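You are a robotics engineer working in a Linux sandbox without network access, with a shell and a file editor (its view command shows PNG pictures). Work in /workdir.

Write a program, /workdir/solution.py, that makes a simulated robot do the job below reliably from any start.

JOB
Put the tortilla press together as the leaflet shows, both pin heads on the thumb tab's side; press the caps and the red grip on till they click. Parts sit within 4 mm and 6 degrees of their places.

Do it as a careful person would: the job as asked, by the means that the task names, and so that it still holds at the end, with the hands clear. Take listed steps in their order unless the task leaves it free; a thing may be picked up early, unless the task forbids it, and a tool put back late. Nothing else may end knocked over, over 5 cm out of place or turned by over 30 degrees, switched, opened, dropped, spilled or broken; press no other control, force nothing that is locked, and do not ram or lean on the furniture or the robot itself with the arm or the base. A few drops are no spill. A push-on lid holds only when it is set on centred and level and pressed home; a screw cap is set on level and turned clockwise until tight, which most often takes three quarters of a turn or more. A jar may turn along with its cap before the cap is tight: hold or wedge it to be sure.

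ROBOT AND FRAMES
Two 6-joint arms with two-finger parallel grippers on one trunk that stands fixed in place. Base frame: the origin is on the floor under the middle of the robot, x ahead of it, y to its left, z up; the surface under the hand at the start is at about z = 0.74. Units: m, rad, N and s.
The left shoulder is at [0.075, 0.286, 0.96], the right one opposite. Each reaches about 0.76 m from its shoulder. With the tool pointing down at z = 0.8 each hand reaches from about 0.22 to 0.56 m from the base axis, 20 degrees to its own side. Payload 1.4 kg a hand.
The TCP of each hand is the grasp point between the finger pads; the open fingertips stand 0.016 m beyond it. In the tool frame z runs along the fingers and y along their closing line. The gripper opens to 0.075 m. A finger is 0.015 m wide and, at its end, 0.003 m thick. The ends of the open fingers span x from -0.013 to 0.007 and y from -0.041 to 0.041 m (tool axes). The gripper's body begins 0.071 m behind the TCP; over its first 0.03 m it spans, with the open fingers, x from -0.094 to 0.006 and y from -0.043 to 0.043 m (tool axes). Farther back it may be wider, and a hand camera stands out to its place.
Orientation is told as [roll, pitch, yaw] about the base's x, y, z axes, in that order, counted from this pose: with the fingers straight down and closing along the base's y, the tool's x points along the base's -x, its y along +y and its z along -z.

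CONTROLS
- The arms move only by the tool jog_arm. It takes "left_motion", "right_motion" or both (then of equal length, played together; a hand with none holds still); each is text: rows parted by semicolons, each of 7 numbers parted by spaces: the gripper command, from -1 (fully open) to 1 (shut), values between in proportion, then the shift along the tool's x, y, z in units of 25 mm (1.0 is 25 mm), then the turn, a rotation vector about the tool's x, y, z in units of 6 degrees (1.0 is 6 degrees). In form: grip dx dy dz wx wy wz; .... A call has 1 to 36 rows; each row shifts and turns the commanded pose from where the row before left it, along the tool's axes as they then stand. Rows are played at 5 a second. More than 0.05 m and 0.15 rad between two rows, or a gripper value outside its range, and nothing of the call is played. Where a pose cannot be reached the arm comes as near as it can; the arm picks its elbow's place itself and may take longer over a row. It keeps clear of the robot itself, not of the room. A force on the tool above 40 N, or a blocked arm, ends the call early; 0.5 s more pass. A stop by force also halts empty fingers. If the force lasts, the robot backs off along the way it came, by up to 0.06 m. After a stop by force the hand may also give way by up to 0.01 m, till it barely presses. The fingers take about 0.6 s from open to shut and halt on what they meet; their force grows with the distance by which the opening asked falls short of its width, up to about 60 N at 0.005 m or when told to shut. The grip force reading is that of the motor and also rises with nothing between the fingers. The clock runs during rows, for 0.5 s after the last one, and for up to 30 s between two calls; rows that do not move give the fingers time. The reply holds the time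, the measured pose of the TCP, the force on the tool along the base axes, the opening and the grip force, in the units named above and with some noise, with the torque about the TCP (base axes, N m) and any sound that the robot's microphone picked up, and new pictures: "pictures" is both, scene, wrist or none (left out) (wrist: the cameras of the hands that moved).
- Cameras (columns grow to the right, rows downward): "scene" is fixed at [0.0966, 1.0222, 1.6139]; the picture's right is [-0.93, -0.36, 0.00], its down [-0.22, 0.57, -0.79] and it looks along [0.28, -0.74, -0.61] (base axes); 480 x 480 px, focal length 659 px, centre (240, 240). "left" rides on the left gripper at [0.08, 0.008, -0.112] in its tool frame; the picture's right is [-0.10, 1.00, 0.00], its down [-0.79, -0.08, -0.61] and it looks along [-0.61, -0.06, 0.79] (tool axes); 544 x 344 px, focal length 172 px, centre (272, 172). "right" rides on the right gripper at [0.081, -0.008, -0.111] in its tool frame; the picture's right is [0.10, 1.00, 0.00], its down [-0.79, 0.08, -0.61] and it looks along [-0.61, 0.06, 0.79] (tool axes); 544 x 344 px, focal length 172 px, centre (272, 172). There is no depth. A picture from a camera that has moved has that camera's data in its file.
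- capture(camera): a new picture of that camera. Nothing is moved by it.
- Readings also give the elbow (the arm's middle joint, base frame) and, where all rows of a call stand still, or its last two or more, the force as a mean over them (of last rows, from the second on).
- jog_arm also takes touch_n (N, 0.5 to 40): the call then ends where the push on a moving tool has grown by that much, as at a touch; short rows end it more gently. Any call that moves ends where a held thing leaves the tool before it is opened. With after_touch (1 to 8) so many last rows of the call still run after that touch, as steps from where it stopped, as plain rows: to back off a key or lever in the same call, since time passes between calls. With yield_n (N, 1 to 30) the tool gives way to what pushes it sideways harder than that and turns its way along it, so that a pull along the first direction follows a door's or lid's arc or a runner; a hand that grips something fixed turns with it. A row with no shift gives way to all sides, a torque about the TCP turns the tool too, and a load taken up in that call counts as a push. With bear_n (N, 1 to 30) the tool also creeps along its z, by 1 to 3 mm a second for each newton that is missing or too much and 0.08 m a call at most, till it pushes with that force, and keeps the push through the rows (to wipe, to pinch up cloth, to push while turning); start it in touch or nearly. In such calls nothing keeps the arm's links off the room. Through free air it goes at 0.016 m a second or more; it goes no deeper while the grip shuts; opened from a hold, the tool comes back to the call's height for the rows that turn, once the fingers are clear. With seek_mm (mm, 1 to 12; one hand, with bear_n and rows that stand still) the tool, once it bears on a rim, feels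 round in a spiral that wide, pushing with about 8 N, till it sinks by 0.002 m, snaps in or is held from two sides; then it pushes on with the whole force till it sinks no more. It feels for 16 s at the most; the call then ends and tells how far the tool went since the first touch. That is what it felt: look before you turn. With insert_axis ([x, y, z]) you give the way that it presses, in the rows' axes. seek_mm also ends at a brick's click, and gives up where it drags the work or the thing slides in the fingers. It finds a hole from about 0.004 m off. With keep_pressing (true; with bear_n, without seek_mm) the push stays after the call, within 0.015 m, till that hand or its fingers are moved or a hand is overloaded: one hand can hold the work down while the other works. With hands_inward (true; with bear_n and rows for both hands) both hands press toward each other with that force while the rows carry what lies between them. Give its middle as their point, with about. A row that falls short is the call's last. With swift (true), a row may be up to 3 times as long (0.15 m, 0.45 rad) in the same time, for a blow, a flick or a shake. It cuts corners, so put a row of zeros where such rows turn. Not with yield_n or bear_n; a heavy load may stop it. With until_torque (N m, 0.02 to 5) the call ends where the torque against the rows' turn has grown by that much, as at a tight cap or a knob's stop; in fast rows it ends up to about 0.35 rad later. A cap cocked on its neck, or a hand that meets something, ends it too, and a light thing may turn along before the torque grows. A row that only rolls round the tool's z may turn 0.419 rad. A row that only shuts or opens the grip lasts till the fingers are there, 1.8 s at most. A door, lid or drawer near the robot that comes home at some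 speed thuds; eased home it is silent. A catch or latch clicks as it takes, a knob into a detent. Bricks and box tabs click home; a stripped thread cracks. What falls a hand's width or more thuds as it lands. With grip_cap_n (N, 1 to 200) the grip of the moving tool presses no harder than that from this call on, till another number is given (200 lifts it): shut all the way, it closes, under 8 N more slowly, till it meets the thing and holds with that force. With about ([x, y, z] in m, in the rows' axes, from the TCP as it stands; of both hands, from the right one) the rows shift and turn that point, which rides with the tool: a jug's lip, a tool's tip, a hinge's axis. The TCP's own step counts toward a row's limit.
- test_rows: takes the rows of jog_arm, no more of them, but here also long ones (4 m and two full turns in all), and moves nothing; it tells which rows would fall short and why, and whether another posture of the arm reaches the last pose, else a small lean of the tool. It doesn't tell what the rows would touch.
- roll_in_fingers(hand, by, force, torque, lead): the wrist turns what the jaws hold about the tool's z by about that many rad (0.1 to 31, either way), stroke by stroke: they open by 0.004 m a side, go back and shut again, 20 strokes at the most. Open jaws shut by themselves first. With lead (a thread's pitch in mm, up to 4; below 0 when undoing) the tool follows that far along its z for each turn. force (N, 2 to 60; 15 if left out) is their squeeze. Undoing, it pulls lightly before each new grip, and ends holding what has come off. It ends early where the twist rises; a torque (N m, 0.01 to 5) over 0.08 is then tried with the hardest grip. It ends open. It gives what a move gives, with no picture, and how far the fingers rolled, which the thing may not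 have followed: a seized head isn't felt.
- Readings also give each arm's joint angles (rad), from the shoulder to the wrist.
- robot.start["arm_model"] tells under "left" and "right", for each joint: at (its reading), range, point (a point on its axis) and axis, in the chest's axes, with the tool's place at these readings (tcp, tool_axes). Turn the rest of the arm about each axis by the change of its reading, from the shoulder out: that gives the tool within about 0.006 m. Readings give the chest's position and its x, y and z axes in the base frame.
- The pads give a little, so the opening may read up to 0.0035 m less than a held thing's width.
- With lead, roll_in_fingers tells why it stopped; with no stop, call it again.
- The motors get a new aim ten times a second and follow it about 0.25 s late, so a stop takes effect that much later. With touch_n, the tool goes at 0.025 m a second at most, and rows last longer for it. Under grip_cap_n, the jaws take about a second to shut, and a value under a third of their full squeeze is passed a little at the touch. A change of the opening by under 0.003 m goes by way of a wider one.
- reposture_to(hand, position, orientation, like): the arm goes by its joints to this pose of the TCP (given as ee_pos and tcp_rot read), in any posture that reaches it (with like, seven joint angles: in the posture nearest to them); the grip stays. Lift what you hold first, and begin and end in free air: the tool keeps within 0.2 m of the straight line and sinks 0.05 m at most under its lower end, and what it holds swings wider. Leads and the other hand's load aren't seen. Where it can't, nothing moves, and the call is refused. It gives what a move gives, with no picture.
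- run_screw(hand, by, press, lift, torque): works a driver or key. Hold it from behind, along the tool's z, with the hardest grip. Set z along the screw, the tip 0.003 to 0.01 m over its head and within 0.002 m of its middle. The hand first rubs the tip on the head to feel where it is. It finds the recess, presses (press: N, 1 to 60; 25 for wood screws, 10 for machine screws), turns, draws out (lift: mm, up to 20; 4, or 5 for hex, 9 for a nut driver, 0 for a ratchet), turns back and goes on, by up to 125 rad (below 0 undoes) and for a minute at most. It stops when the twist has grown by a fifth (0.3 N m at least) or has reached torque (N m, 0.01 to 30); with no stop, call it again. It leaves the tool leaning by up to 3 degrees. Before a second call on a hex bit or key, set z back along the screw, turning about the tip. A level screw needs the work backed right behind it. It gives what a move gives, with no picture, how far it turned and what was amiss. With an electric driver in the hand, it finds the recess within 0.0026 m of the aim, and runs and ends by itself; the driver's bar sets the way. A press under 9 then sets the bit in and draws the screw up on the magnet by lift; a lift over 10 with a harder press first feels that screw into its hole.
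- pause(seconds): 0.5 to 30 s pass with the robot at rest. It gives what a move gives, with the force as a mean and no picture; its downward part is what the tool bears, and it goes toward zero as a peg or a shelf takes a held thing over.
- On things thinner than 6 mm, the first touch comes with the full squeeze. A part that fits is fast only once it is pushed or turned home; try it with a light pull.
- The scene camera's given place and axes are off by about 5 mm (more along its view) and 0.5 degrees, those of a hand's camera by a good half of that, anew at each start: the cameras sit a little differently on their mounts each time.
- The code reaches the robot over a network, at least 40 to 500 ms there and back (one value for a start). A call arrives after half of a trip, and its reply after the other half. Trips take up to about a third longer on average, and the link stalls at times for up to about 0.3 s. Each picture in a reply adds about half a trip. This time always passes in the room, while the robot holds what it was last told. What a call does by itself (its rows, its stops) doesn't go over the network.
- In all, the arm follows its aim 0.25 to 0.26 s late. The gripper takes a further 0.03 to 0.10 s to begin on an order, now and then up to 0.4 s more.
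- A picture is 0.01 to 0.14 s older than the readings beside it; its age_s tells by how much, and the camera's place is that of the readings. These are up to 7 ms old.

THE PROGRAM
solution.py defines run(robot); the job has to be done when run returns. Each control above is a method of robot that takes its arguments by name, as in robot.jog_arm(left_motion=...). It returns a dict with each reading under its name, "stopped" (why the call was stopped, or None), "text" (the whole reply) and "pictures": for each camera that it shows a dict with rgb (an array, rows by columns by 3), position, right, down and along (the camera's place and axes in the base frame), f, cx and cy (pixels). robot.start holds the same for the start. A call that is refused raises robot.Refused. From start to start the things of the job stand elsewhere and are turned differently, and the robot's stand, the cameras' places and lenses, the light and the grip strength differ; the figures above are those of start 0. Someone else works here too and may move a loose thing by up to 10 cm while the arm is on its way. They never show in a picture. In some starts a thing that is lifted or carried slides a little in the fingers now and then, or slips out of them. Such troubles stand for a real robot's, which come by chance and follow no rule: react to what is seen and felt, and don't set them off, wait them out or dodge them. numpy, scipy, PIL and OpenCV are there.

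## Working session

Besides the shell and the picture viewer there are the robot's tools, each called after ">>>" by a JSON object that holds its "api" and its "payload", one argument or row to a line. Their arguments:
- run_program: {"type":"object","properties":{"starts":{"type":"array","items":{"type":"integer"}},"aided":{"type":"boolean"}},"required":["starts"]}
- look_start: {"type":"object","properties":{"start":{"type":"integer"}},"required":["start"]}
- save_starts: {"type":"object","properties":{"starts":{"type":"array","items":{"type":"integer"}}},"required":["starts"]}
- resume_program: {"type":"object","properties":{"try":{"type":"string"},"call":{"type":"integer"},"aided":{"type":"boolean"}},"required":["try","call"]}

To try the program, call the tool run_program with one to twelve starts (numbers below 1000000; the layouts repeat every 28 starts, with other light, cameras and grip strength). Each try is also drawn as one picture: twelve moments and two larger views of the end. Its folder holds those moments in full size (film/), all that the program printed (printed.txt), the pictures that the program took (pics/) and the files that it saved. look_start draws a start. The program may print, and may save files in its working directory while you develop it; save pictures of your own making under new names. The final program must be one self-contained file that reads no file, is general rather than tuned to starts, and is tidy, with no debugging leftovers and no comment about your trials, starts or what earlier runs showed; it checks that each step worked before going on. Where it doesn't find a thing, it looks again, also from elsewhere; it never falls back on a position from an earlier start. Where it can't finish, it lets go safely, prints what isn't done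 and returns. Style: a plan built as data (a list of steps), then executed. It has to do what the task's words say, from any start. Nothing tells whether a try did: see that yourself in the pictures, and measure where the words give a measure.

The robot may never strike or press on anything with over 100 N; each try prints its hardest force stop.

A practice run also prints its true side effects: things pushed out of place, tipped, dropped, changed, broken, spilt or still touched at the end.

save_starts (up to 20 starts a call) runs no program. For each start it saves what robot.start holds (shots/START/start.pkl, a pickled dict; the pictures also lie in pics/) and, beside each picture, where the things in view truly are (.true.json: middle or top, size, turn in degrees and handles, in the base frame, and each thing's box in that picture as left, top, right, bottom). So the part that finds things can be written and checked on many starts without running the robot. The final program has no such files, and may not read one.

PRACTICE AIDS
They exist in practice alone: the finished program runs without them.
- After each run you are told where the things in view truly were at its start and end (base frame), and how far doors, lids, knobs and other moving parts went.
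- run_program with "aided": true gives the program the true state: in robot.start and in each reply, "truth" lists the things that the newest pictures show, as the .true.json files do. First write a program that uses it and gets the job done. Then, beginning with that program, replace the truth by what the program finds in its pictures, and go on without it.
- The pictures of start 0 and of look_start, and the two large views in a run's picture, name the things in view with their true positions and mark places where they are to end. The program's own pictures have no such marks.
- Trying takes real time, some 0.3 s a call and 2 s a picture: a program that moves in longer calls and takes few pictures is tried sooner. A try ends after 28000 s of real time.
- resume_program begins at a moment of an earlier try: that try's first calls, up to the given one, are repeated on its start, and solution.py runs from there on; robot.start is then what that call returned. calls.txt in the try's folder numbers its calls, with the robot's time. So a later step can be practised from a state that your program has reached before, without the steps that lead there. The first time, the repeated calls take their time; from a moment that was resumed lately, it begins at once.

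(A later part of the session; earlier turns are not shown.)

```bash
        self.take(self.robot.reposture_to(hand=hand, position=T[:3, 3].tolist(), orientation=orientation.tolist(),
                                          like=np.insert(q, 2, 0).tolist()))
        arm.aim, arm.lead = q, lead
        self.play(hand, [q] * 2)

    def play(self, hand, aims):
        """Sends aims to the robot as rows, and checks that they were played and that nothing was lost."""
        arm = self.arms[hand]
        aims = arm.in_short_steps(aims)
        for k in range(0, len(aims), 36):
            reply = self.take(self.robot.jog_arm(**{hand + "_motion": arm.rows(aims[k:k + 36])}, pictures="none"))
            arm.aim, cut_short = aims[k:k + 36][-1], reply["stopped"] or "out of reach" in reply["text"]
            if cut_short:
                arm.aim, arm.lead = (arm.q, np.zeros(6)) if reply["stopped"] else (arm.q + arm.lead * arm.PLAY, arm.lead)
            for holder, (name, width) in self.held.items():
                if self.arms[holder].gap < width - 4 * MM:
                    raise Slipped(holder, name)
            if cut_short:
                raise Trouble(f"the {hand} hand was held back on its way")

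    def ease(self, hand, aim, shares=(0.5, 0.85, 1, 1)):
        start = self.arms[hand].aim
        self.play(hand, [start + (aim - start) * share for share in shares])

    def line(self, hand, start, goal, q, step):
        """Joint angles along a straight way between two true poses, beginning near q."""
        way, path = twist_of(inv(start) @ goal), []
        count = int(max(norm(way[:3]) / (step * MM), norm(way[3:]) / min(0.09, 6 * step * MM))) + 1
        for k in range(count):
            q = self.joints_for(hand, between(start, goal, (k + 1) / count), q)
            if q is None:
                raise Trouble(f"the {hand} hand does not reach there")
            path.append(q)
        return path

    def glide(self, hand, goal, step=12, push=0.0):
        """A straight move to a true pose, by `step` mm a row."""
        arm = self.arms[hand]
        path = self.line(hand, self.world.pose(hand), goal, arm.q, step)
        self.play(hand, arm.aims_along(path + path[-1:], push))

    def above(self, hand, T):
        """The pose over this one at the safe height, or as near to that as the hand reaches."""
        for rise in np.arange(self.SAFE_HEIGHT - T[2, 3], 0, -0.01):
            if self.joints_for(hand, shift(z=rise) @ T) is not None:
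                return shift(z=rise) @ T
        return T

    def travel(self, hand, goal):
        """A long move: straight up, across by the joints, straight down."""
        arm, here, step = self.arms[hand], self.world.pose(hand), 18 if hand in self.held else 26
        first, last = self.above(hand, here), self.above(hand, goal)
        path, end = self.line(hand, here, first, arm.q, step), self.joints_for(hand, last)
        if end is None:
            raise Trouble(f"the {hand} hand does not reach there")
        start = path[-1]
        floor = min(arm.forward(q)[0][2, 3] for q in (start, end))
        count = int(max(norm(last[:3, 3] - first[:3, 3]) / (step * MM), np.abs(end - start).max() / 0.09)) + 1
        for k in range(1, count + 1):
            q = start + (end - start) * k / count
            T = arm.forward(q)[0]
            raised = arm.inverse(shift(z=max(0, floor - T[2, 3])) @ T, q)
            path.append(q if raised is None else raised)
        path += self.line(hand, last, goal, end, 15)
        self.play(hand, arm.aims_along(path + path[-1:]))

    def miss(self, hand, goal, point=(0, 0, 0)):
        """How far (mm) a point of the tool is from where it should be; a degree counts as 0.7 mm."""
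        T = self.world.pose(hand)
        return norm(np.r_[apply(T, point) - apply(goal, point), 0.04 * turn_of(T[:3, :3] @ goal[:3, :3].T)]) / MM

    def nudge(self, hand, goal, push=0.0, gain=0.9):
        """One short step toward a pose."""
        arm = self.arms[hand]
        before, q = arm.q, self.joints_for(hand, goal, arm.q)
        if q is None:
            raise Trouble(f"the {hand} hand does not reach there")
        self.ease(hand, arm.aims_along([before + gain * (q - before)], push, 0.7)[0])
        arm.lead = arm.lead * np.where(np.abs(arm.q - before) < 0.0015, 0.8, 1)

    def trim(self, hand, goal, tolerance, point=(0, 0, 0)):
        """Nudges the hand until it rests at a pose."""
        for k in range(12):
            if self.miss(hand, goal, point) < tolerance * (1 + 0.05 * k):
                break
            self.nudge(hand, goal)

    def steer(self, hand, goal, look, tolerance, point=(0, 0, 0), step=8, rounds=4):
        """Moves and looks in turn until the hand is seen at goal(); gives the miss that is left (mm)."""
        if self.miss(hand, goal()) > 6:
            self.glide(hand, goal(), step)
            look()
        for k in range(rounds):
            self.trim(hand, goal(), 0.8 * tolerance, point)
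            look()
            if self.miss(hand, goal(), point) < tolerance * (1.1 + 0.15 * k):
                break
        return self.miss(hand, goal(), point)

    def lean(self, hand, force, point):
        """Makes the hand push harder by a force (in the room's axes) at a point of the tool."""
        arm = self.arms[hand]
        self.ease(hand, arm.aim + arm.give(self.world.pose(hand)[:3, :3].T @ force, point), (0.25, 0.5, 0.75, 1, 1))

    def relax(self, hand):
        """Takes all push off the hand, where it stands."""
        arm = self.arms[hand]
        self.ease(hand, arm.q, (0.2, 0.4, 0.6, 0.8, 1, 1))
        arm.lead, arm.load = np.zeros(6), 0.0

    def open_to(self, hand, gap):
        """Sets the fingers' opening (mm); zero shuts them."""
        arm = self.arms[hand]
        arm.grip = 1 - 2 * gap / 75
        self.play(hand, [arm.aim] * 4)
E
python3 - <<'E'
p='/workdir/src/p1_shapes.py';s=open(p).read()
s=s.replace('''    """A step did not work as it should."""
''','''    """A step did not work as it should."""


class NotSeen(Trouble):
    def __init__(self, name):
        super().__init__(f"the {name} does not show where it was")
        self.name = name


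class Slipped(Trouble):
    def __init__(self, hand, name):
        super().__init__(f"the {name} has slipped out of the {hand} hand")
        self.hand, self.name = hand, name
''')
open(p,'w').write(s)
p='/workdir/src/p2_vision.py';s=open(p).read()
s=s.replace('''*(hand + " joints" for hand in HANDS), "scene", *things]''','''*(hand + " joints" for hand in HANDS), *things]''')
s=s.replace('''        self.loosen("scene", spread_of(5, 5, 8, 0.5, 0.5, 0.5))\n''','')
s=s.replace('''    def camera(self, name):
        return self.pose(name) @ self.mount.get(name, np.eye(4))''','''    def camera(self, hand):
        return self.pose(hand) @ self.mount[hand]''')
open(p,'w').write(s)
E
cat > src/p4_job.py <<'E'


# ---------------------------------------------------------------- the press

THINGS = {"base": "base", "lid": "lid", "lever": "lever", "far pin": "pin", "near pin": "pin",
          "far cap": "cap", "near cap": "cap", "grip": "grip"}

# Heights (mm over the table) of each kind of part on its board.
HEIGHTS = {"base": 0, "lid": 15.5, "lever": 27, "pin": 16.7, "cap": 17, "grip": 19}

# Where each part ends, in the base's frame.
PLACES = {"lid": mm(0.3, 0, 20.1), "lever": mm(PIVOT[0], 0, PIVOT[1]),
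          "grip": mm(PIVOT[0] + 140.2, 0, PIVOT[1] - 1.2) @ degrees(z=-90)}
for end, (hole_x, hole_z) in (("far", HINGE), ("near", PIVOT)):
    PLACES[end + " pin"], PLACES[end + " cap"] = mm(hole_x, -EAR_OUT - 12, hole_z), mm(hole_x, EAR_OUT, hole_z)

# How a small part goes on: the sense along its y, its leading point, and how far (mm) before its place it meets.
Way = namedtuple("Way", "sense point depth")
WAYS = {"pin": Way(1, (0, 87 * MM, 0), 75), "cap": Way(-1, (0, 0, 0), 13.5), "grip": Way(-1, (0, 0, 0), 54.2)}

# A knuckle: the middle of its underside and its hole (in the part's frame), how deep it lies in the fork,
# and from where the right hand watches.
Knuckle = namedtuple("Knuckle", "foot hole depth view")
KNUCKLES = {"lid": Knuckle(mm(97, 0, 0), mm(97.2, 0, 9.9), 24.6, tool_at(140, -140, 80, 0, -20, 0)),
            "lever": Knuckle(mm(0, 0, -11), mm(), 25.8, tool_at(-60, -130, 95, 0, -35, 90))}

# From where the left hand watches a part that the right hand puts on.
VIEWS = {"far pin": tool_at(75, 70, 85, 10, -50, 5), "near pin": tool_at(50, -53, 101, 0, -55, -90),
         "grip": tool_at(140, 90, 85, 0, -45, -90)}

# A grasp: the hand, its poses on the level part (the first in reach is taken), the opening before and with the
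# part (mm), and the part's weight (N).
Grasp = namedtuple("Grasp", "hand poses opening width weight")
GRASPS = {
    "base": Grasp("left", [tool_at(-97, 0, 64, 0, -15, 0)], 75, 60, 0),
    "lid": Grasp("left", [tool_at(8, 0, 27, 0, pitch, 0) for pitch in (-15, -20, -25)], 36, 15, 5.5),
    "lever": Grasp("left", [tool_at(65, 0, 9.5, 0, pitch, 0) for pitch in (-12, -18)], 36, 15, 1.7),
    "pin": Grasp("right", [degrees(y=-lean) @ tool_at(0, 27, 0, 0, -25, 90) @ mm(z=-9) for lean in (0, 8, 16)], 26, 7, 0),
    "cap": Grasp("right", [tool_at(0, 7.5, 0, 0, pitch, 0) @ mm(z=-10) for pitch in (-20, -28)], 32, 15, 0),
    "cap's sides": Grasp("left", [tool_at(0, 18.5, 10.5, 0, -33, -90)], 36, 17, 0),
    "grip": Grasp("right", [degrees(y=-lean) @ tool_at(0, 10, 0, 0, -20, 90) @ mm(z=-11) for lean in (10, 15, 20, 25, 30)],
                  40, 21, 0),
}

FINGERTIPS = np.array([0, 0, 16 * MM])
ON_PIN_HEAD = tool_at(0, -17, 6, 0, -42, 90)
HAND_OVER = mm(22, 45, 36.4)  # between two ribs of the lid, where a cap cannot roll away
WORK_X = 0.345  # where both hands reach every hole of the base
PARKED = {hand: tool_at(300, 430 * SIDE[hand], 930, 0, -15, 0) for hand in HANDS}
LOOKOUTS = [(460, 220, -10), (440, 60, -10), (300, 150, 0), (420, 380, -10), (290, 350, 0)]  # x, y to its side, pitch

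ON_TABLE = spread_of(4, 4, 0.2, 0.05, 0.05, 2)
IN_FORK = spread_of(1.5, 0.8, 0.5, 0.4, 0.4, 1.2)
ON_AXIS = spread_of(0.3, 1.5, 0.3, 0.4, 0, 0.4)


def other(hand):
    return HANDS[hand == "left"]


def short_of(name, way):
    """A small part's pose in the base's frame, so many mm before its place."""
    return PLACES[name] @ mm(y=-WAYS[THINGS[name]].sense * way)


class Job(Rig):
    """The steps of the job. Each one begins from whatever state an earlier attempt has left."""

    def __init__(self, robot):
        super().__init__(robot, THINGS)
        self.ways_out, self.last_places = {}, {}

    # ---- what is known

    def on_base(self, T):
        return self.world.pose("base") @ T

    def holder(self, name):
        return next((hand for hand, (held, _) in self.held.items() if held == name), None)

    def is_on_base(self, name):
        return self.world.frames[name].known and self.world.frames[name].parent == "base"

    def carrying(self, name, T):
        """The pose of the hand that holds a part at a pose in the base's frame."""
        return self.on_base(T) @ inv(self.world.pose(name, self.holder(name)))

    def way_left(self, name):
        """How many mm a small part still has to go."""
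        return -WAYS[THINGS[name]].sense * (inv(PLACES[name]) @ self.world.pose(name, "base"))[1, 3] / MM

    def misfit(self, name):
        """How far (mm) a knuckle's hole is off the fork's along x and z, and by how many degrees the part is turned."""
        hole = KNUCKLES[name].hole
        error = twist_of(inv(PLACES[name] @ hole) @ self.world.pose(name, "base") @ hole)
        return error[0] / MM, error[2] / MM, norm(error[3:]) / DEG

    # ---- finding

    def forget(self, name):
        self.last_places[name], self.world.frames[name].known = self.world.pose(name), False

    def search(self, hand, names):
        """Looks for parts in one picture."""
        picture = self.picture(hand)
        if self.arms[hand].gap > 0.07:
            self.calibrate(picture)
        self.world.fit(picture, THINGS)
        for name in names:
            kind, last = THINGS[name], self.last_places.get(name)
            span = 30 if last is None else 84 if kind in ("cap", "grip") else 180
            yaws = np.arange(-span, span + 1, 6) * DEG + (0 if last is None else heading(last))
            self.world.find(picture, name, TABLE + HEIGHTS[kind] * MM, yaws, 0.23 if kind in WAYS else 0.3, (0.5 * MM, 0.2 * DEG))

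    def locate(self, name):
        """Looks for a part whose place is not known, from one lookout after the other."""
        lookouts = [(hand, tool_at(x, y * SIDE[hand], 960, 0, pitch, 0)) for x, y, pitch in LOOKOUTS for hand in HANDS]
        if name in self.last_places:
            lookouts.sort(key=lambda item: norm((item[1] - self.last_places[name])[:2, 3] + [0.05, 0]) + (item[0] in self.held))
        for hand, lookout in lookouts:
            if self.world.knows(name):
                break
            self.park(other(hand))
            self.travel(hand, lookout)
            self.search(hand, [name])
        if not self.world.knows(name):
            raise Trouble(f"the {name} is not to be found")

    def survey(self):
        x, y, pitch = LOOKOUTS[0]
        for hand in sorted(HANDS, key=lambda hand: -SIDE[hand] * self.world.pose(hand)[1, 3]):
            self.reposture(hand, tool_at(x, y * SIDE[hand], 960, 0, pitch, 0))
        for hand in HANDS:
            self.search(hand, [name for name, kind in THINGS.items()
                               if not self.world.knows(name) and (name == "base" or GRASPS[kind].hand == hand)])
        for name in THINGS:
            self.locate(name)

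    # ---- taking and leaving

    def park(self, hand):
        if self.miss(hand, PARKED[hand]) > 60:
            self.travel(hand, PARKED[hand])
            if hand not in self.held:
                self.reposture(hand, PARKED[hand])

    def grasp(self, name, grasp):
        """Shuts the fingers on a part where it lies."""
        hand, world = grasp.hand, self.world
        self.locate(name)
        hold = next((T for T in grasp.poses if all(self.joints_for(hand, mm(x, 0, z) @ levelled(world.pose(name)) @ T) is not None
                                                   for x, z in ((10, 0), (10, 70)))), None)
        if hold is None:
            raise Trouble(f"the {name} is out of reach")

        def target(height):
            return lambda: mm(z=height) @ levelled(world.pose(name)) @ hold

        def look():
            self.look([hand], name)

        self.travel(hand, target(70)())
        self.open_to(hand, grasp.opening)
        world.loosen(name, world.frames[name].freedom)
        look()
        self.steer(hand, target(35 if name == "base" else 24), look, 2, rounds=2)
        if self.steer(hand, target(0), look, 1.6, step=6, rounds=2) > 4.5:
            raise Trouble(f"the fingers do not get round the {name}")
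        self.open_to(hand, 0)
        if abs(self.arms[hand].gap / MM - grasp.width) > 3.5:
            self.open_to(hand, grasp.opening)
            raise Trouble(f"the {name} is not between the fingers")
        T, spread = world.pose(name), spread_of(1.5, 1.5, 1.5, 1.5, 2, 1.5)
        if THINGS[name] in WAYS:
            across = (inv(world.pose(hand)) @ T)[1, :3]
            roll = -np.arctan(across[2] / across[0]) if abs(across[1]) < 0.7 else 0
            T, spread = T @ spin(y=roll), spread_of(1.5, 1.5, 1.5, 2.5, 0, 2)
        world.put(name, T, spread, hand)
        self.held[hand] = name, self.arms[hand].gap
        self.relax(hand)
        look()

    def pick(self, name, grasp):
        """Takes a part up, unless it is in that hand already."""
        hand, world = grasp.hand, self.world
        if self.holder(name) == hand:
            return
        self.grasp(name, grasp)
        if grasp.weight:
            self.arms[hand].load = grasp.weight
            self.lean(hand, grasp.weight * UP, apply(inv(world.pose(hand)), world.middle(name)))
        self.glide(hand, mm(z=60) @ world.pose(hand), step=8)
        world.loosen(name, 0.6 * world.frames[name].freedom)
        self.look([hand], name)

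    def release(self, name, opening, T, spread, parent=None):
        """Lets go of a part, which is taken to lie at this pose from then on."""
        hand = self.holder(name)
        self.relax(hand)
        del self.held[hand]
        self.world.put(name, T, spread, parent)
        self.open_to(hand, opening)

    def withdraw(self, hand):
        """Takes a hand back along the way that it came in, and up."""
        if hand in self.ways_out:
            self.glide(hand, shift(*self.ways_out.pop(hand)) @ self.world.pose(hand), step=6, push=2)
        self.glide(hand, self.above(hand, self.world.pose(hand)))

    def bring(self, name, T, look, tolerance, point=(0, 0, 0), **options):
        """Steers a held part to a pose in the base's frame, minding this point of it most."""
        hand = self.holder(name)
        return self.steer(hand, lambda: self.carrying(name, T), look, tolerance,
                          apply(self.world.pose(name, hand), point), **options)

    def feed(self, hand, line, point, end, look):
        """Pushes along line(way) in short steps till `end` mm are left; feels round where it sticks.

        Tells whether it got there.
        """
        def way_now():
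            a, b = apply(line(0), point), apply(line(1), point)
            return (apply(self.world.pose(hand), point) - a) @ (b - a) / MM ** 2

        owed, stalls = 0.0, 0
        for k in range(90):
            way = way_now()
            if way < end + 0.5 or stalls > 16:
                break
            advance = min(2.5, way - end + 1, 12 - owed)
            stalls = stalls + 1 if owed > 10.7 else 0
            axis = (line(0) - line(1))[:3, 3] / MM
            aside = turn(axis * 2.4 * stalls) @ UP * min(2.2, 0.75 * np.sqrt(stalls)) * MM
            self.nudge(hand, shift(*aside) @ line(way - advance), push=5, gain=1)
            owed = max(0.0, owed + advance - (way - way_now()))
            if k % 2:
                look()
        look()
        return way_now() < end + 1.5

    def feed_part(self, name, end, hands):
        """Lines a held small part up before its hole or shaft, and slides it on."""
        hand, way, world = self.holder(name), WAYS[THINGS[name]], self.world

        def look():
            self.look(hands, name, "base")

        def look_in_touch():
            world.loosen(name, 0.15 * world.frames[name].freedom)
            world.loosen("base", 0.1 * ON_TABLE)
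            look()

        world.loosen(name, 0.6 * world.frames[name].freedom)
        look()
        self.bring(name, short_of(name, way.depth + 12), look, 1.5, way.point, rounds=1)
        self.bring(name, short_of(name, way.depth + 3), look, 0.8, way.point, step=4)
        self.ways_out[hand] = (self.on_base(short_of(name, way.depth + 15)) - self.on_base(short_of(name, end)))[:3, 3]
        point = apply(world.pose(name, hand), way.point)
        if not self.feed(hand, lambda left: self.carrying(name, short_of(name, left)), point, end, look_in_touch):
            raise Trouble(f"the {name} sticks {self.way_left(name):.0f} mm before its place")

    def press_home(self, name, against=None):
        """Presses a held part on harder and harder until it clicks; the other hand may press back as hard."""
        hand, clicks = self.holder(name), self.clicks
        axis = self.on_base(PLACES[name])[:3, 1] * WAYS[THINGS[name]].sense
        for _ in range(8):
            if against:
                self.lean(against, -1.5 * axis, FINGERTIPS)
            self.lean(hand, 1.5 * axis, self.world.pose(name, hand)[:3, 3])
            if self.clicks > clicks:
                return
        raise Trouble(f"the {name} does not click")

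    # ---- the steps

    def draw_base(self):
        """Slides the base, held by its tall fork, to where both hands reach all of it."""
        world = self.world
        self.locate("base")
        start = world.pose("base")
        goal = shift(WORK_X, np.clip(0, start[1, 3] - 0.04, start[1, 3] + 0.04), TABLE)
        if norm(twist_of(inv(goal) @ start) * [1, 0.3, 0, 0, 0, 0.2]) < 0.022:
            return
        self.park("right")
        if not self.holder("base"):
            self.grasp("base", GRASPS["base"])
        self.glide("left", world.pose("left") @ inv(world.pose("base", "left")) @ inv(start) @ mm(x=-60) @ start
                   @ world.pose("base", "left") @ inv(world.pose("base", "left")) @ inv(world.pose("base", "left")) @ world.pose("base", "left"), 10, 10) if False else None
        for _ in range(4):
            self.glide("left", goal @ inv(world.pose("base", "left")), step=10, push=10)
            if self.miss("left", goal @ inv(world.pose("base", "left")), world.pose("base", "left")[:3, 3]) < 10:
                break
        T = world.pose("base")
        self.release("base", 75, shift(T[0, 3], T[1, 3], TABLE) @ spin(z=heading(T)), ON_TABLE)
        world.loosen("base", 1.5 * ON_TABLE)
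        world.loosen("left", World.HAND_SPREAD)
        self.withdraw("left")
        self.look(["left"], "base")

    def seat(self, name):
        """Lays the lid or the lever down with its knuckle in its fork and the holes in line."""
        knuckle, world = KNUCKLES[name], self.world
        hole = knuckle.hole[:3, 3]

        def place(y, z, roll=0):
            return PLACES[name] @ knuckle.foot @ mm(0, y, z) @ degrees(x=roll) @ inv(knuckle.foot)

        def look():
            self.look(HANDS, name, "base")

        self.pick(name, GRASPS[name])
        self.locate("base")
        self.travel("right", self.on_base(knuckle.view))
        self.look(["right"], "base")
        self.travel("left", self.carrying(name, place(0, knuckle.depth + 45)))
        world.loosen(name, 0.6 * world.frames[name].freedom)
        look()
        self.bring(name, place(0, knuckle.depth + 35), look, 2.5, hole, rounds=1)
        # The knuckle has under a millimetre to spare: rolled, one corner enters first and slides to the fork's cheek.
        self.bring(name, place(5, knuckle.depth + 8.4, 10), look, 1.3, hole, step=6)
        for y, z, roll in ((5, 2.4, 10), (5, -2.6, 10), (-2, -3.6, 10), (-1, -11.6, 0)):
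            self.glide("left", self.carrying(name, place(y, knuckle.depth + z, roll)), step=3)
            look()
        self.bring(name, place(0, 9), look, 1.5, hole, step=3, rounds=2)
        if self.misfit(name)[1] > 15:
            raise Trouble(f"the {name}'s knuckle rests on the fork")
        for _ in range(4):
            self.bring(name, place(0, 4), look, 1.0, hole, step=3, rounds=2)
            self.glide("left", self.carrying(name, place(0, -4)), step=2)
            look()
            if abs(self.misfit(name)[0]) < 0.8:
                break
        self.relax("left")
        look()
        self.release(name, GRASPS[name].opening, world.pose(name), IN_FORK, "base")
        self.withdraw("left")
        look()
        along, up, turned = self.misfit(name)
        if abs(along) > 1.5 or abs(up) > 2.5 or turned > 3.5:
            raise Trouble(f"the {name}'s hole is not in line with the fork's")

    def watch_from(self, view):
        self.open_to("left", 0)
        self.travel("left", self.on_base(view))
        self.look(["left"], "base")

    def push_pin(self, pin):
        """Pushes a pin home with the right hand's fingertips, which stay on its head."""
        world = self.world

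        def line(way):
            return self.on_base(short_of(pin, way)) @ ON_PIN_HEAD

        def look():
            self.look(HANDS, pin, "base")

        def look_in_touch():
            ahead = (inv(line(0)) @ world.pose("right"))[:3, 3] @ ON_PIN_HEAD[1, :3] / MM
            world.put(pin, self.on_base(short_of(pin, max(0, min(self.way_left(pin), -ahead)))), ON_AXIS, "base")
            world.loosen("base", 0.2 * ON_TABLE)
            look()

        self.ways_out["right"] = -0.02 * self.on_base(PLACES[pin])[:3, 1]
        self.steer("right", lambda: line(self.way_left(pin) + 6), look, 1.3, FINGERTIPS, rounds=2)
        self.feed("right", line, FINGERTIPS, -1, look_in_touch)
        if self.way_left(pin) > 2:
            raise Trouble(f"the {pin} sticks {self.way_left(pin):.0f} mm before its place")

    def face_pin(self, pin):
        """Brings the right hand's nearly shut fingers behind a pin's head."""
        self.open_to("right", 4)
        self.travel("right", mm(z=30) @ self.on_base(short_of(pin, self.way_left(pin) + 25)) @ ON_PIN_HEAD)
        self.look(["right"], "base")

    def fit_pin(self, pin):
        """Slides a pin half way in by its shaft, then pushes it home by its head."""
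        if not self.is_on_base(pin):
            self.pick(pin, GRASPS["pin"])
        self.locate("base")
        self.watch_from(VIEWS[pin])
        if self.holder(pin):
            self.travel("right", self.carrying(pin, mm(z=25) @ short_of(pin, 92)))
            self.feed_part(pin, 37, HANDS)
            self.release(pin, 34, self.on_base(short_of(pin, self.way_left(pin))), ON_AXIS, "base")
            self.ways_out.pop("right")
            self.glide("right", self.on_base(short_of(pin, self.way_left(pin) + 14)) @ ON_PIN_HEAD, step=8)
            self.look(HANDS, pin, "base")
            self.open_to("right", 4)
        else:
            self.face_pin(pin)
        self.push_pin(pin)
        self.relax("right")
        self.withdraw("right")

    def hand_over(self, cap):
        """The right hand lays a cap on the lid, where the left hand reaches it."""
        def look():
            self.look(["right"], cap, "base")

        self.park("left")
        self.pick(cap, GRASPS["cap"])
        self.locate("base")
        self.travel("right", self.carrying(cap, mm(z=60) @ HAND_OVER))
        look()
        self.bring(cap, mm(z=12) @ HAND_OVER, look, 2, rounds=2)
        self.glide("right", self.carrying(cap, mm(z=-2) @ HAND_OVER), step=3)
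        look()
        T = self.world.pose(cap, "base")
        self.release(cap, 32, self.on_base(levelled(shift(z=HAND_OVER[2, 3] - T[2, 3]) @ T)), spread_of(3, 3, 0.3, 0.1, 0, 4))
        self.withdraw("right")
        look()

    def fit_cap(self, cap, pin):
        """The left hand presses a cap on while the right hand backs the pin's head."""
        if self.holder(cap) != "left":
            self.locate(cap)
            if self.holder(cap) or norm(self.world.pose(cap, "base")[:2, 3] - HAND_OVER[:2, 3]) > 0.04:
                self.hand_over(cap)
            self.park("right")
            self.pick(cap, GRASPS["cap's sides"])
        self.locate("base")
        self.travel("left", self.carrying(cap, mm(z=20) @ short_of(cap, 40)))
        self.look(["left"], cap, "base")
        self.face_pin(pin)
        self.push_pin(pin)
        clicks = self.clicks
        self.feed_part(cap, 4, ["left"])
        if self.clicks == clicks:
            self.press_home(cap, against="right")
        self.relax("left")
        self.relax("right")
        self.release(cap, 36, self.on_base(PLACES[cap]), ON_AXIS, "base")
        for hand in HANDS:
            self.withdraw(hand)
        self.look(["left"], cap, "base")
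        if self.way_left(cap) > 3:
            raise Trouble(f"the {cap} is not on its pin")

    def fit_grip(self):
        """Pushes the red grip on to the lever's round end."""
        self.park("left")
        self.pick("grip", GRASPS["grip"])
        self.locate("base")
        self.watch_from(VIEWS["grip"])
        self.travel("right", self.carrying("grip", mm(z=25) @ short_of("grip", 72)))
        clicks = self.clicks
        self.feed_part("grip", 4, HANDS)
        if self.clicks == clicks:
            self.press_home("grip")
        self.release("grip", 40, self.on_base(PLACES["grip"]), ON_AXIS, "base")
        self.ways_out.pop("right")
        self.withdraw("right")
        self.look(HANDS, "grip", "base")
        if self.way_left("grip") > 3:
            raise Trouble("the grip is not on the lever")

    def clear_hands(self):
        for hand in HANDS:
            self.park(hand)

    # ---- when something went wrong

    def recover(self, trouble):
        """Brings both hands out into free air and drops what is no longer known."""
        if isinstance(trouble, Slipped):
            del self.held[trouble.hand]
            self.forget(trouble.name)
            self.relax(trouble.hand)
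        if isinstance(trouble, NotSeen) and not self.holder(trouble.name) and not self.is_on_base(trouble.name):
            self.forget(trouble.name)
        for hand in HANDS:
            if hand in self.ways_out:
                self.relax(hand)
            if self.holder("base") != hand:
                self.withdraw(hand)


PLAN = [
    ("find the parts", Job.survey),
    ("draw the base within reach", Job.draw_base),
    ("lay the lid into the low fork", Job.seat, "lid"),
    ("push the far pin through from the thumb tab's side", Job.fit_pin, "far pin"),
    ("press the far cap on", Job.fit_cap, "far cap", "far pin"),
    ("lay the lever into the tall fork", Job.seat, "lever"),
    ("push the near pin through from the thumb tab's side", Job.fit_pin, "near pin"),
    ("press the near cap on", Job.fit_cap, "near cap", "near pin"),
    ("press the red grip on", Job.fit_grip),
    ("take the hands clear", Job.clear_hands),
]
E
python3 - <<'E'
p='/workdir/src/p4_job.py';s=open(p).read()
a=s.index('        self.glide("left", world.pose("left") @ inv(world.pose("base", "left")) @ inv(start)');b=s.index("        for _ in range(4):\n            self.glide(\"left\", goal @ inv")
s=s[:a]+s[b:]
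open(p,'w').write(s)
E
cat > src/p5_run.py <<'E'
ATTEMPTS = 5


def carry_out(job, title, action, *arguments):
    """Does one step, with a recovery before each new attempt; tells whether it is done."""
    trouble = None
    for _ in range(ATTEMPTS):
        try:
            if trouble:
                job.recover(trouble)
            action(job, *arguments)
            return True
        except (Trouble, job.robot.Refused) as error:
            trouble = error
            print(f"{title}: {trouble}")
    return False


def run(robot):
    job = Job(robot)
    for k, step in enumerate(PLAN):
        if not carry_out(job, *step):
            print("Not done: " + "; ".join(title for title, *_ in PLAN[k:]))
            return
    print("The press is put together.")
E
cat > dev/hook.py <<'E'


import pickle,os,json,sys,time,traceback
np.set_printoptions(linewidth=220,suppress=True,precision=1)
exec(open('/workdir/dev/dbg.py').read())
LOG=open('dev.txt','w',buffering=1)
def say(*a): print(*a,file=LOG)
def show(T): return '%s %s'%(T[:3,3]*1000,np.degrees(Rotation.from_matrix(T[:3,:3]).as_euler('xyz')))
CUR=[None];QUIET=[0];START=[None];JOB=[None];SAVE_OV=True
class Counted:
    def __init__(s,robot,n=0): s.r=robot;s.start=robot.start;s.Refused=robot.Refused;s.n=n;s.truth=None
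    def __getattr__(s,k):
        def f(**kw):
            s.n+=1;o=getattr(s.r,k)(**kw);s.last=o
            extra=[l for l in o['text'].split('\n') if l and not l.startswith(('time_s','left_','right_','chest','left joints','right joints'))]
            if k!='capture' and (extra or not QUIET[0]):
                hs=[h for h in HANDS if h+'_motion' in kw or kw.get('hand')==h]
                say(s.n,k[:4],*['%s p%s gap %.1f F%s'%(h[0],np.array(o[h+'_ee_pos'])*1000,o[h+'_finger_gap']*1000,o[h+'_ft_force']) for h in hs],*extra)
            if k=='capture' and 'heard' in o['text']: say(s.n,'capture',o['text'])
            return o
        return f
def logged(self,picture,r,T0,tag):
    c=twist_of(inv(T0)@self.pose(picture.camera))
    def rel(n):
        f=self.frames[n]
        if n in PLACES and self.knows('base') and norm(self.pose(n,'base')[:3,3]-PLACES[n][:3,3])<0.1:
            A=inv(PLACES[n])@self.pose(n,'base')
            if n in KNUCKLES: A=inv(KNUCKLES[n].hole)@A@KNUCKLES[n].hole
            else: p=pose(WAYS[THINGS[n]].point);A=inv(p)@A@p
            return '~'+show(A)+(' H'+show(self.pose(n,f.parent)) if f.parent in HANDS else '')
        return ('H' if f.parent in HANDS else '')+show(self.pose(n,f.parent))
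    say('  ',CUR[0].n,tag,picture.camera[0],'d%.1f/%.1f'%(norm(c[:3])*1000,norm(c[3:])/DEG),' | '.join('%s %.2f %s'%(n,q,rel(n)) for n,q in r.items()))
    if SAVE_OV: os.makedirs('ov',exist_ok=True);cv2.imwrite('ov/%04d_%s.jpg'%(CUR[0].n,picture.camera),overlay(self,picture)[:,:,::-1],[1,85])
_observe=World.observe
def observe(self,picture,wanted):
    T0=self.pose(picture.camera);r=_observe(self,picture,wanted);logged(self,picture,r,T0,'look');return r
World.observe=observe
_find=World.find
def find(self,picture,name,*a,**k):
    T0=self.pose(picture.camera);r=_find(self,picture,name,*a,**k);logged(self,picture,{name:float(r)},T0,'find');return r
World.find=find
_trim=Rig.trim
def trim(self,hand,goal,tolerance,point=(0,0,0)):
    QUIET[0]=1;n=CUR[0].n;m=self.miss(hand,goal,point)
    try: _trim(self,hand,goal,tolerance,point)
    finally: QUIET[0]=0
    say('   trim %d calls %.1f -> %.1f'%(CUR[0].n-n,m,self.miss(hand,goal,point)),self.arms[hand].force)
Rig.trim=trim
def traced(cls,name):
    f=getattr(cls,name)
    def g(self,*a,**k):
        say('>',name,*[x for x in a if isinstance(x,(str,int,float))]);r=f(self,*a,**k)
        if r is not None and name in('steer','feed'): say('<',name,np.round(r,1))
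        return r
    setattr(cls,name,g)
for n in 'grasp release withdraw feed press_home push_pin hand_over recover steer park'.split(): traced(Job,n)
def save(g,tag):
    w=g.world
    d=dict(n=g.robot.n,frames={k:{a:b for a,b in f.__dict__.items() if a not in('shape','slot')} for k,f in w.frames.items()},x=w.x,P=w.P,mount=w.mount,seen=w.last_seen,arms={h:a.__dict__ for h,a in g.arms.items()},
           job={k:v for k,v in g.__dict__.items() if k not in('robot','world','arms')},start=START[0])
    pickle.dump(d,open('state_%s.pkl'%tag,'wb'));say('== saved',tag,'call',g.robot.n)
def begin(robot,resume=None):
    if not resume:
        START[0]=robot.start;CUR[0]=Counted(robot);return Job(CUR[0])
    d=pickle.load(open(resume,'rb'));c=CUR[0]=Counted(robot,d['n']);now=robot.start;c.start=START[0]=d['start'];g=Job(c);w=g.world
    for k,v in d['frames'].items(): w.frames[k].__dict__.update(v)
    w.x,w.P,w.mount=d['x'],d['P'],d['mount'];g.__dict__.update(d['job'])
    for h in HANDS: g.arms[h].__dict__.update(d['arms'][h])
    w.last_seen=d['seen']
    if 'left_ee_pos' in now: g.take(now)
    else:
        for h in HANDS: g.moved(h)
    return g
_print=print
def print(*a,**k):
    _print(*a,**k)
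    if not k: _print('!!',CUR[0].n,*a,file=LOG)
def run(robot):
    job=begin(robot,RESUME);t0=time.time()
    for k,step in list(enumerate(PLAN))[FIRST:LAST]:
        say('=====',k,step[0]);n=job.robot.n
        try: ok=carry_out(job,*step)
        except Exception: say(traceback.format_exc());raise
        if not ok: print('Not done',k);return
        job.play('left',[job.arms['left'].aim]);save(job,k+1);_print(k,job.robot.n-n,'calls %.0fs'%(time.time()-t0),end='; ')
E
cat > dev/build.py <<'E'
"""build.py [final] | [first last [resume.pkl]]"""
import sys,glob
a=sys.argv[1:];s=''.join(open(p).read() for p in sorted(glob.glob('/workdir/src/p[1-5]_*.py')))
if a!=['final']:
    s+='\nFIRST,LAST,RESUME=%s,%s,%r\n'%(a[0] if a else 0,a[1] if a else 99,a[2] if a[2:] else None)+open('/workdir/dev/hook.py').read()
open('/workdir/solution.py','w').write(s)
E
sed -i 's/if not world.frames\[n\].known: continue/if not world.knows(n): continue/' dev/dbg.py
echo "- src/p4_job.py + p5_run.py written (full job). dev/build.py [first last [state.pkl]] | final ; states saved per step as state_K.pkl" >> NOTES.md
python3 dev/build.py && python3 -m pyflakes solution.py 2>&1 | head; python3 -c "
import os;os.chdir('/tmp');exec(open('/workdir/solution.py').read())"; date
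```

```text
python3.13: No module named pyflakes
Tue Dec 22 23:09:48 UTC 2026
```

>>> {"api": "run_program", "payload": {
  "starts": [0]
}}

```text
start 0: the program crashed; ended at 476 s after 386 calls; force stops 0; side effects: press pin1 is still touched; picture: runs/027_start0/film.png
truly, at the start (base frame, m): press base middle [0.528, -0.013, 0.775], turned -88.0 degrees; press lid middle [0.519, 0.335, 0.769], turned -81.0 degrees; press lever middle [0.529, 0.212, 0.767], turned -81.0 degrees; brass pin middle [0.442, -0.211, 0.757], turned -179.0 degrees; brass pin middle [0.497, -0.21, 0.757], turned -179.0 degrees; lever grip middle [0.604, -0.204, 0.759], turned -179.0 degrees; pin cap middle [0.55, -0.161, 0.757], turned -179.0 degrees; pin cap middle [0.552, -0.221, 0.757], turned -179.0 degrees; lid board middle [0.516, 0.297, 0.748], turned -81.0 degrees; pin board middle [0.517, -0.205, 0.746], turned -89.0 degrees
truly, at the end (base frame, m): press base middle [0.361, 0.002, 0.775], turned -90.0 degrees; press lid middle [0.375, -0.001, 0.773], turned -90.0 degrees; press lever middle [0.529, 0.213, 0.767], turned -81.0 degrees; brass pin middle [0.443, -0.21, 0.757], turned -179.0 degrees; brass pin middle [0.456, -0.073, 0.77], turned -167.0 degrees; lever grip middle [0.605, -0.203, 0.759], turned -179.0 degrees; pin cap middle [0.552, -0.161, 0.757], turned 180.0 degrees; pin cap middle [0.553, -0.221, 0.757], turned 180.0 degrees; pin board middle [0.519, -0.204, 0.746], turned -89.0 degrees; lid board middle [0.516, 0.297, 0.748], turned -81.0 degrees; tortilla press leaflet middle [0.782, -0.041, 0.873], turned -91.0 degrees
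0 7 calls 15s; 1 29 calls 65s; 2 204 calls 409s; Traceback (most recent call last):
    return bound(*args, **kwds)
numpy._core._exceptions._UFuncOutputCastingError: Cannot cast ufunc 'multiply' output from dtype('float64') to dtype('bool') with casting rule 'same_kind'

During handling of the above exception, another exception occurred:

Traceback (most recent call last):
  File "solution.py", line 1545, in run
    try: ok=carry_out(job,*step)
            ~~~~~~~~~^^^^^^^^^^^
  File "solution.py", line 1447, in carry_out
    action(job, *arguments)
    ~~~~~~^^^^^^^^^^^^^^^^^
  File "solution.py", line 1330, in fit_pin
    self.feed_part(pin, 37, HANDS)
    ~~~~~~~~~~~~~~^^^^^^^^^^^^^^^^
  File "solution.py", line 1208, in feed_part
    if not self.feed(hand, lambda left: self.carrying(name, short_of(name, left)), point, end, look_in_touch):
           ~~~~~~~~~^^^^^^^^^^^^^^^^^^^^^^^^^^^^^^^^^^^^^^^^^^^^^^^^^^^^^^^^^^^^^^^^^^^^^^^^^^^^^^^^^^^^^^^^^
  File "solution.py", line 1516, in g
    if r is not None and name in('steer','feed'): say('<',name,np.round(r,1))
                                                               ~~~~~~~~^^^^^
numpy._core._exceptions._UFuncOutputCastingError: Cannot cast ufunc 'multiply' output from dtype('float64') to dtype('bool') with casting rule 'same_kind'
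```

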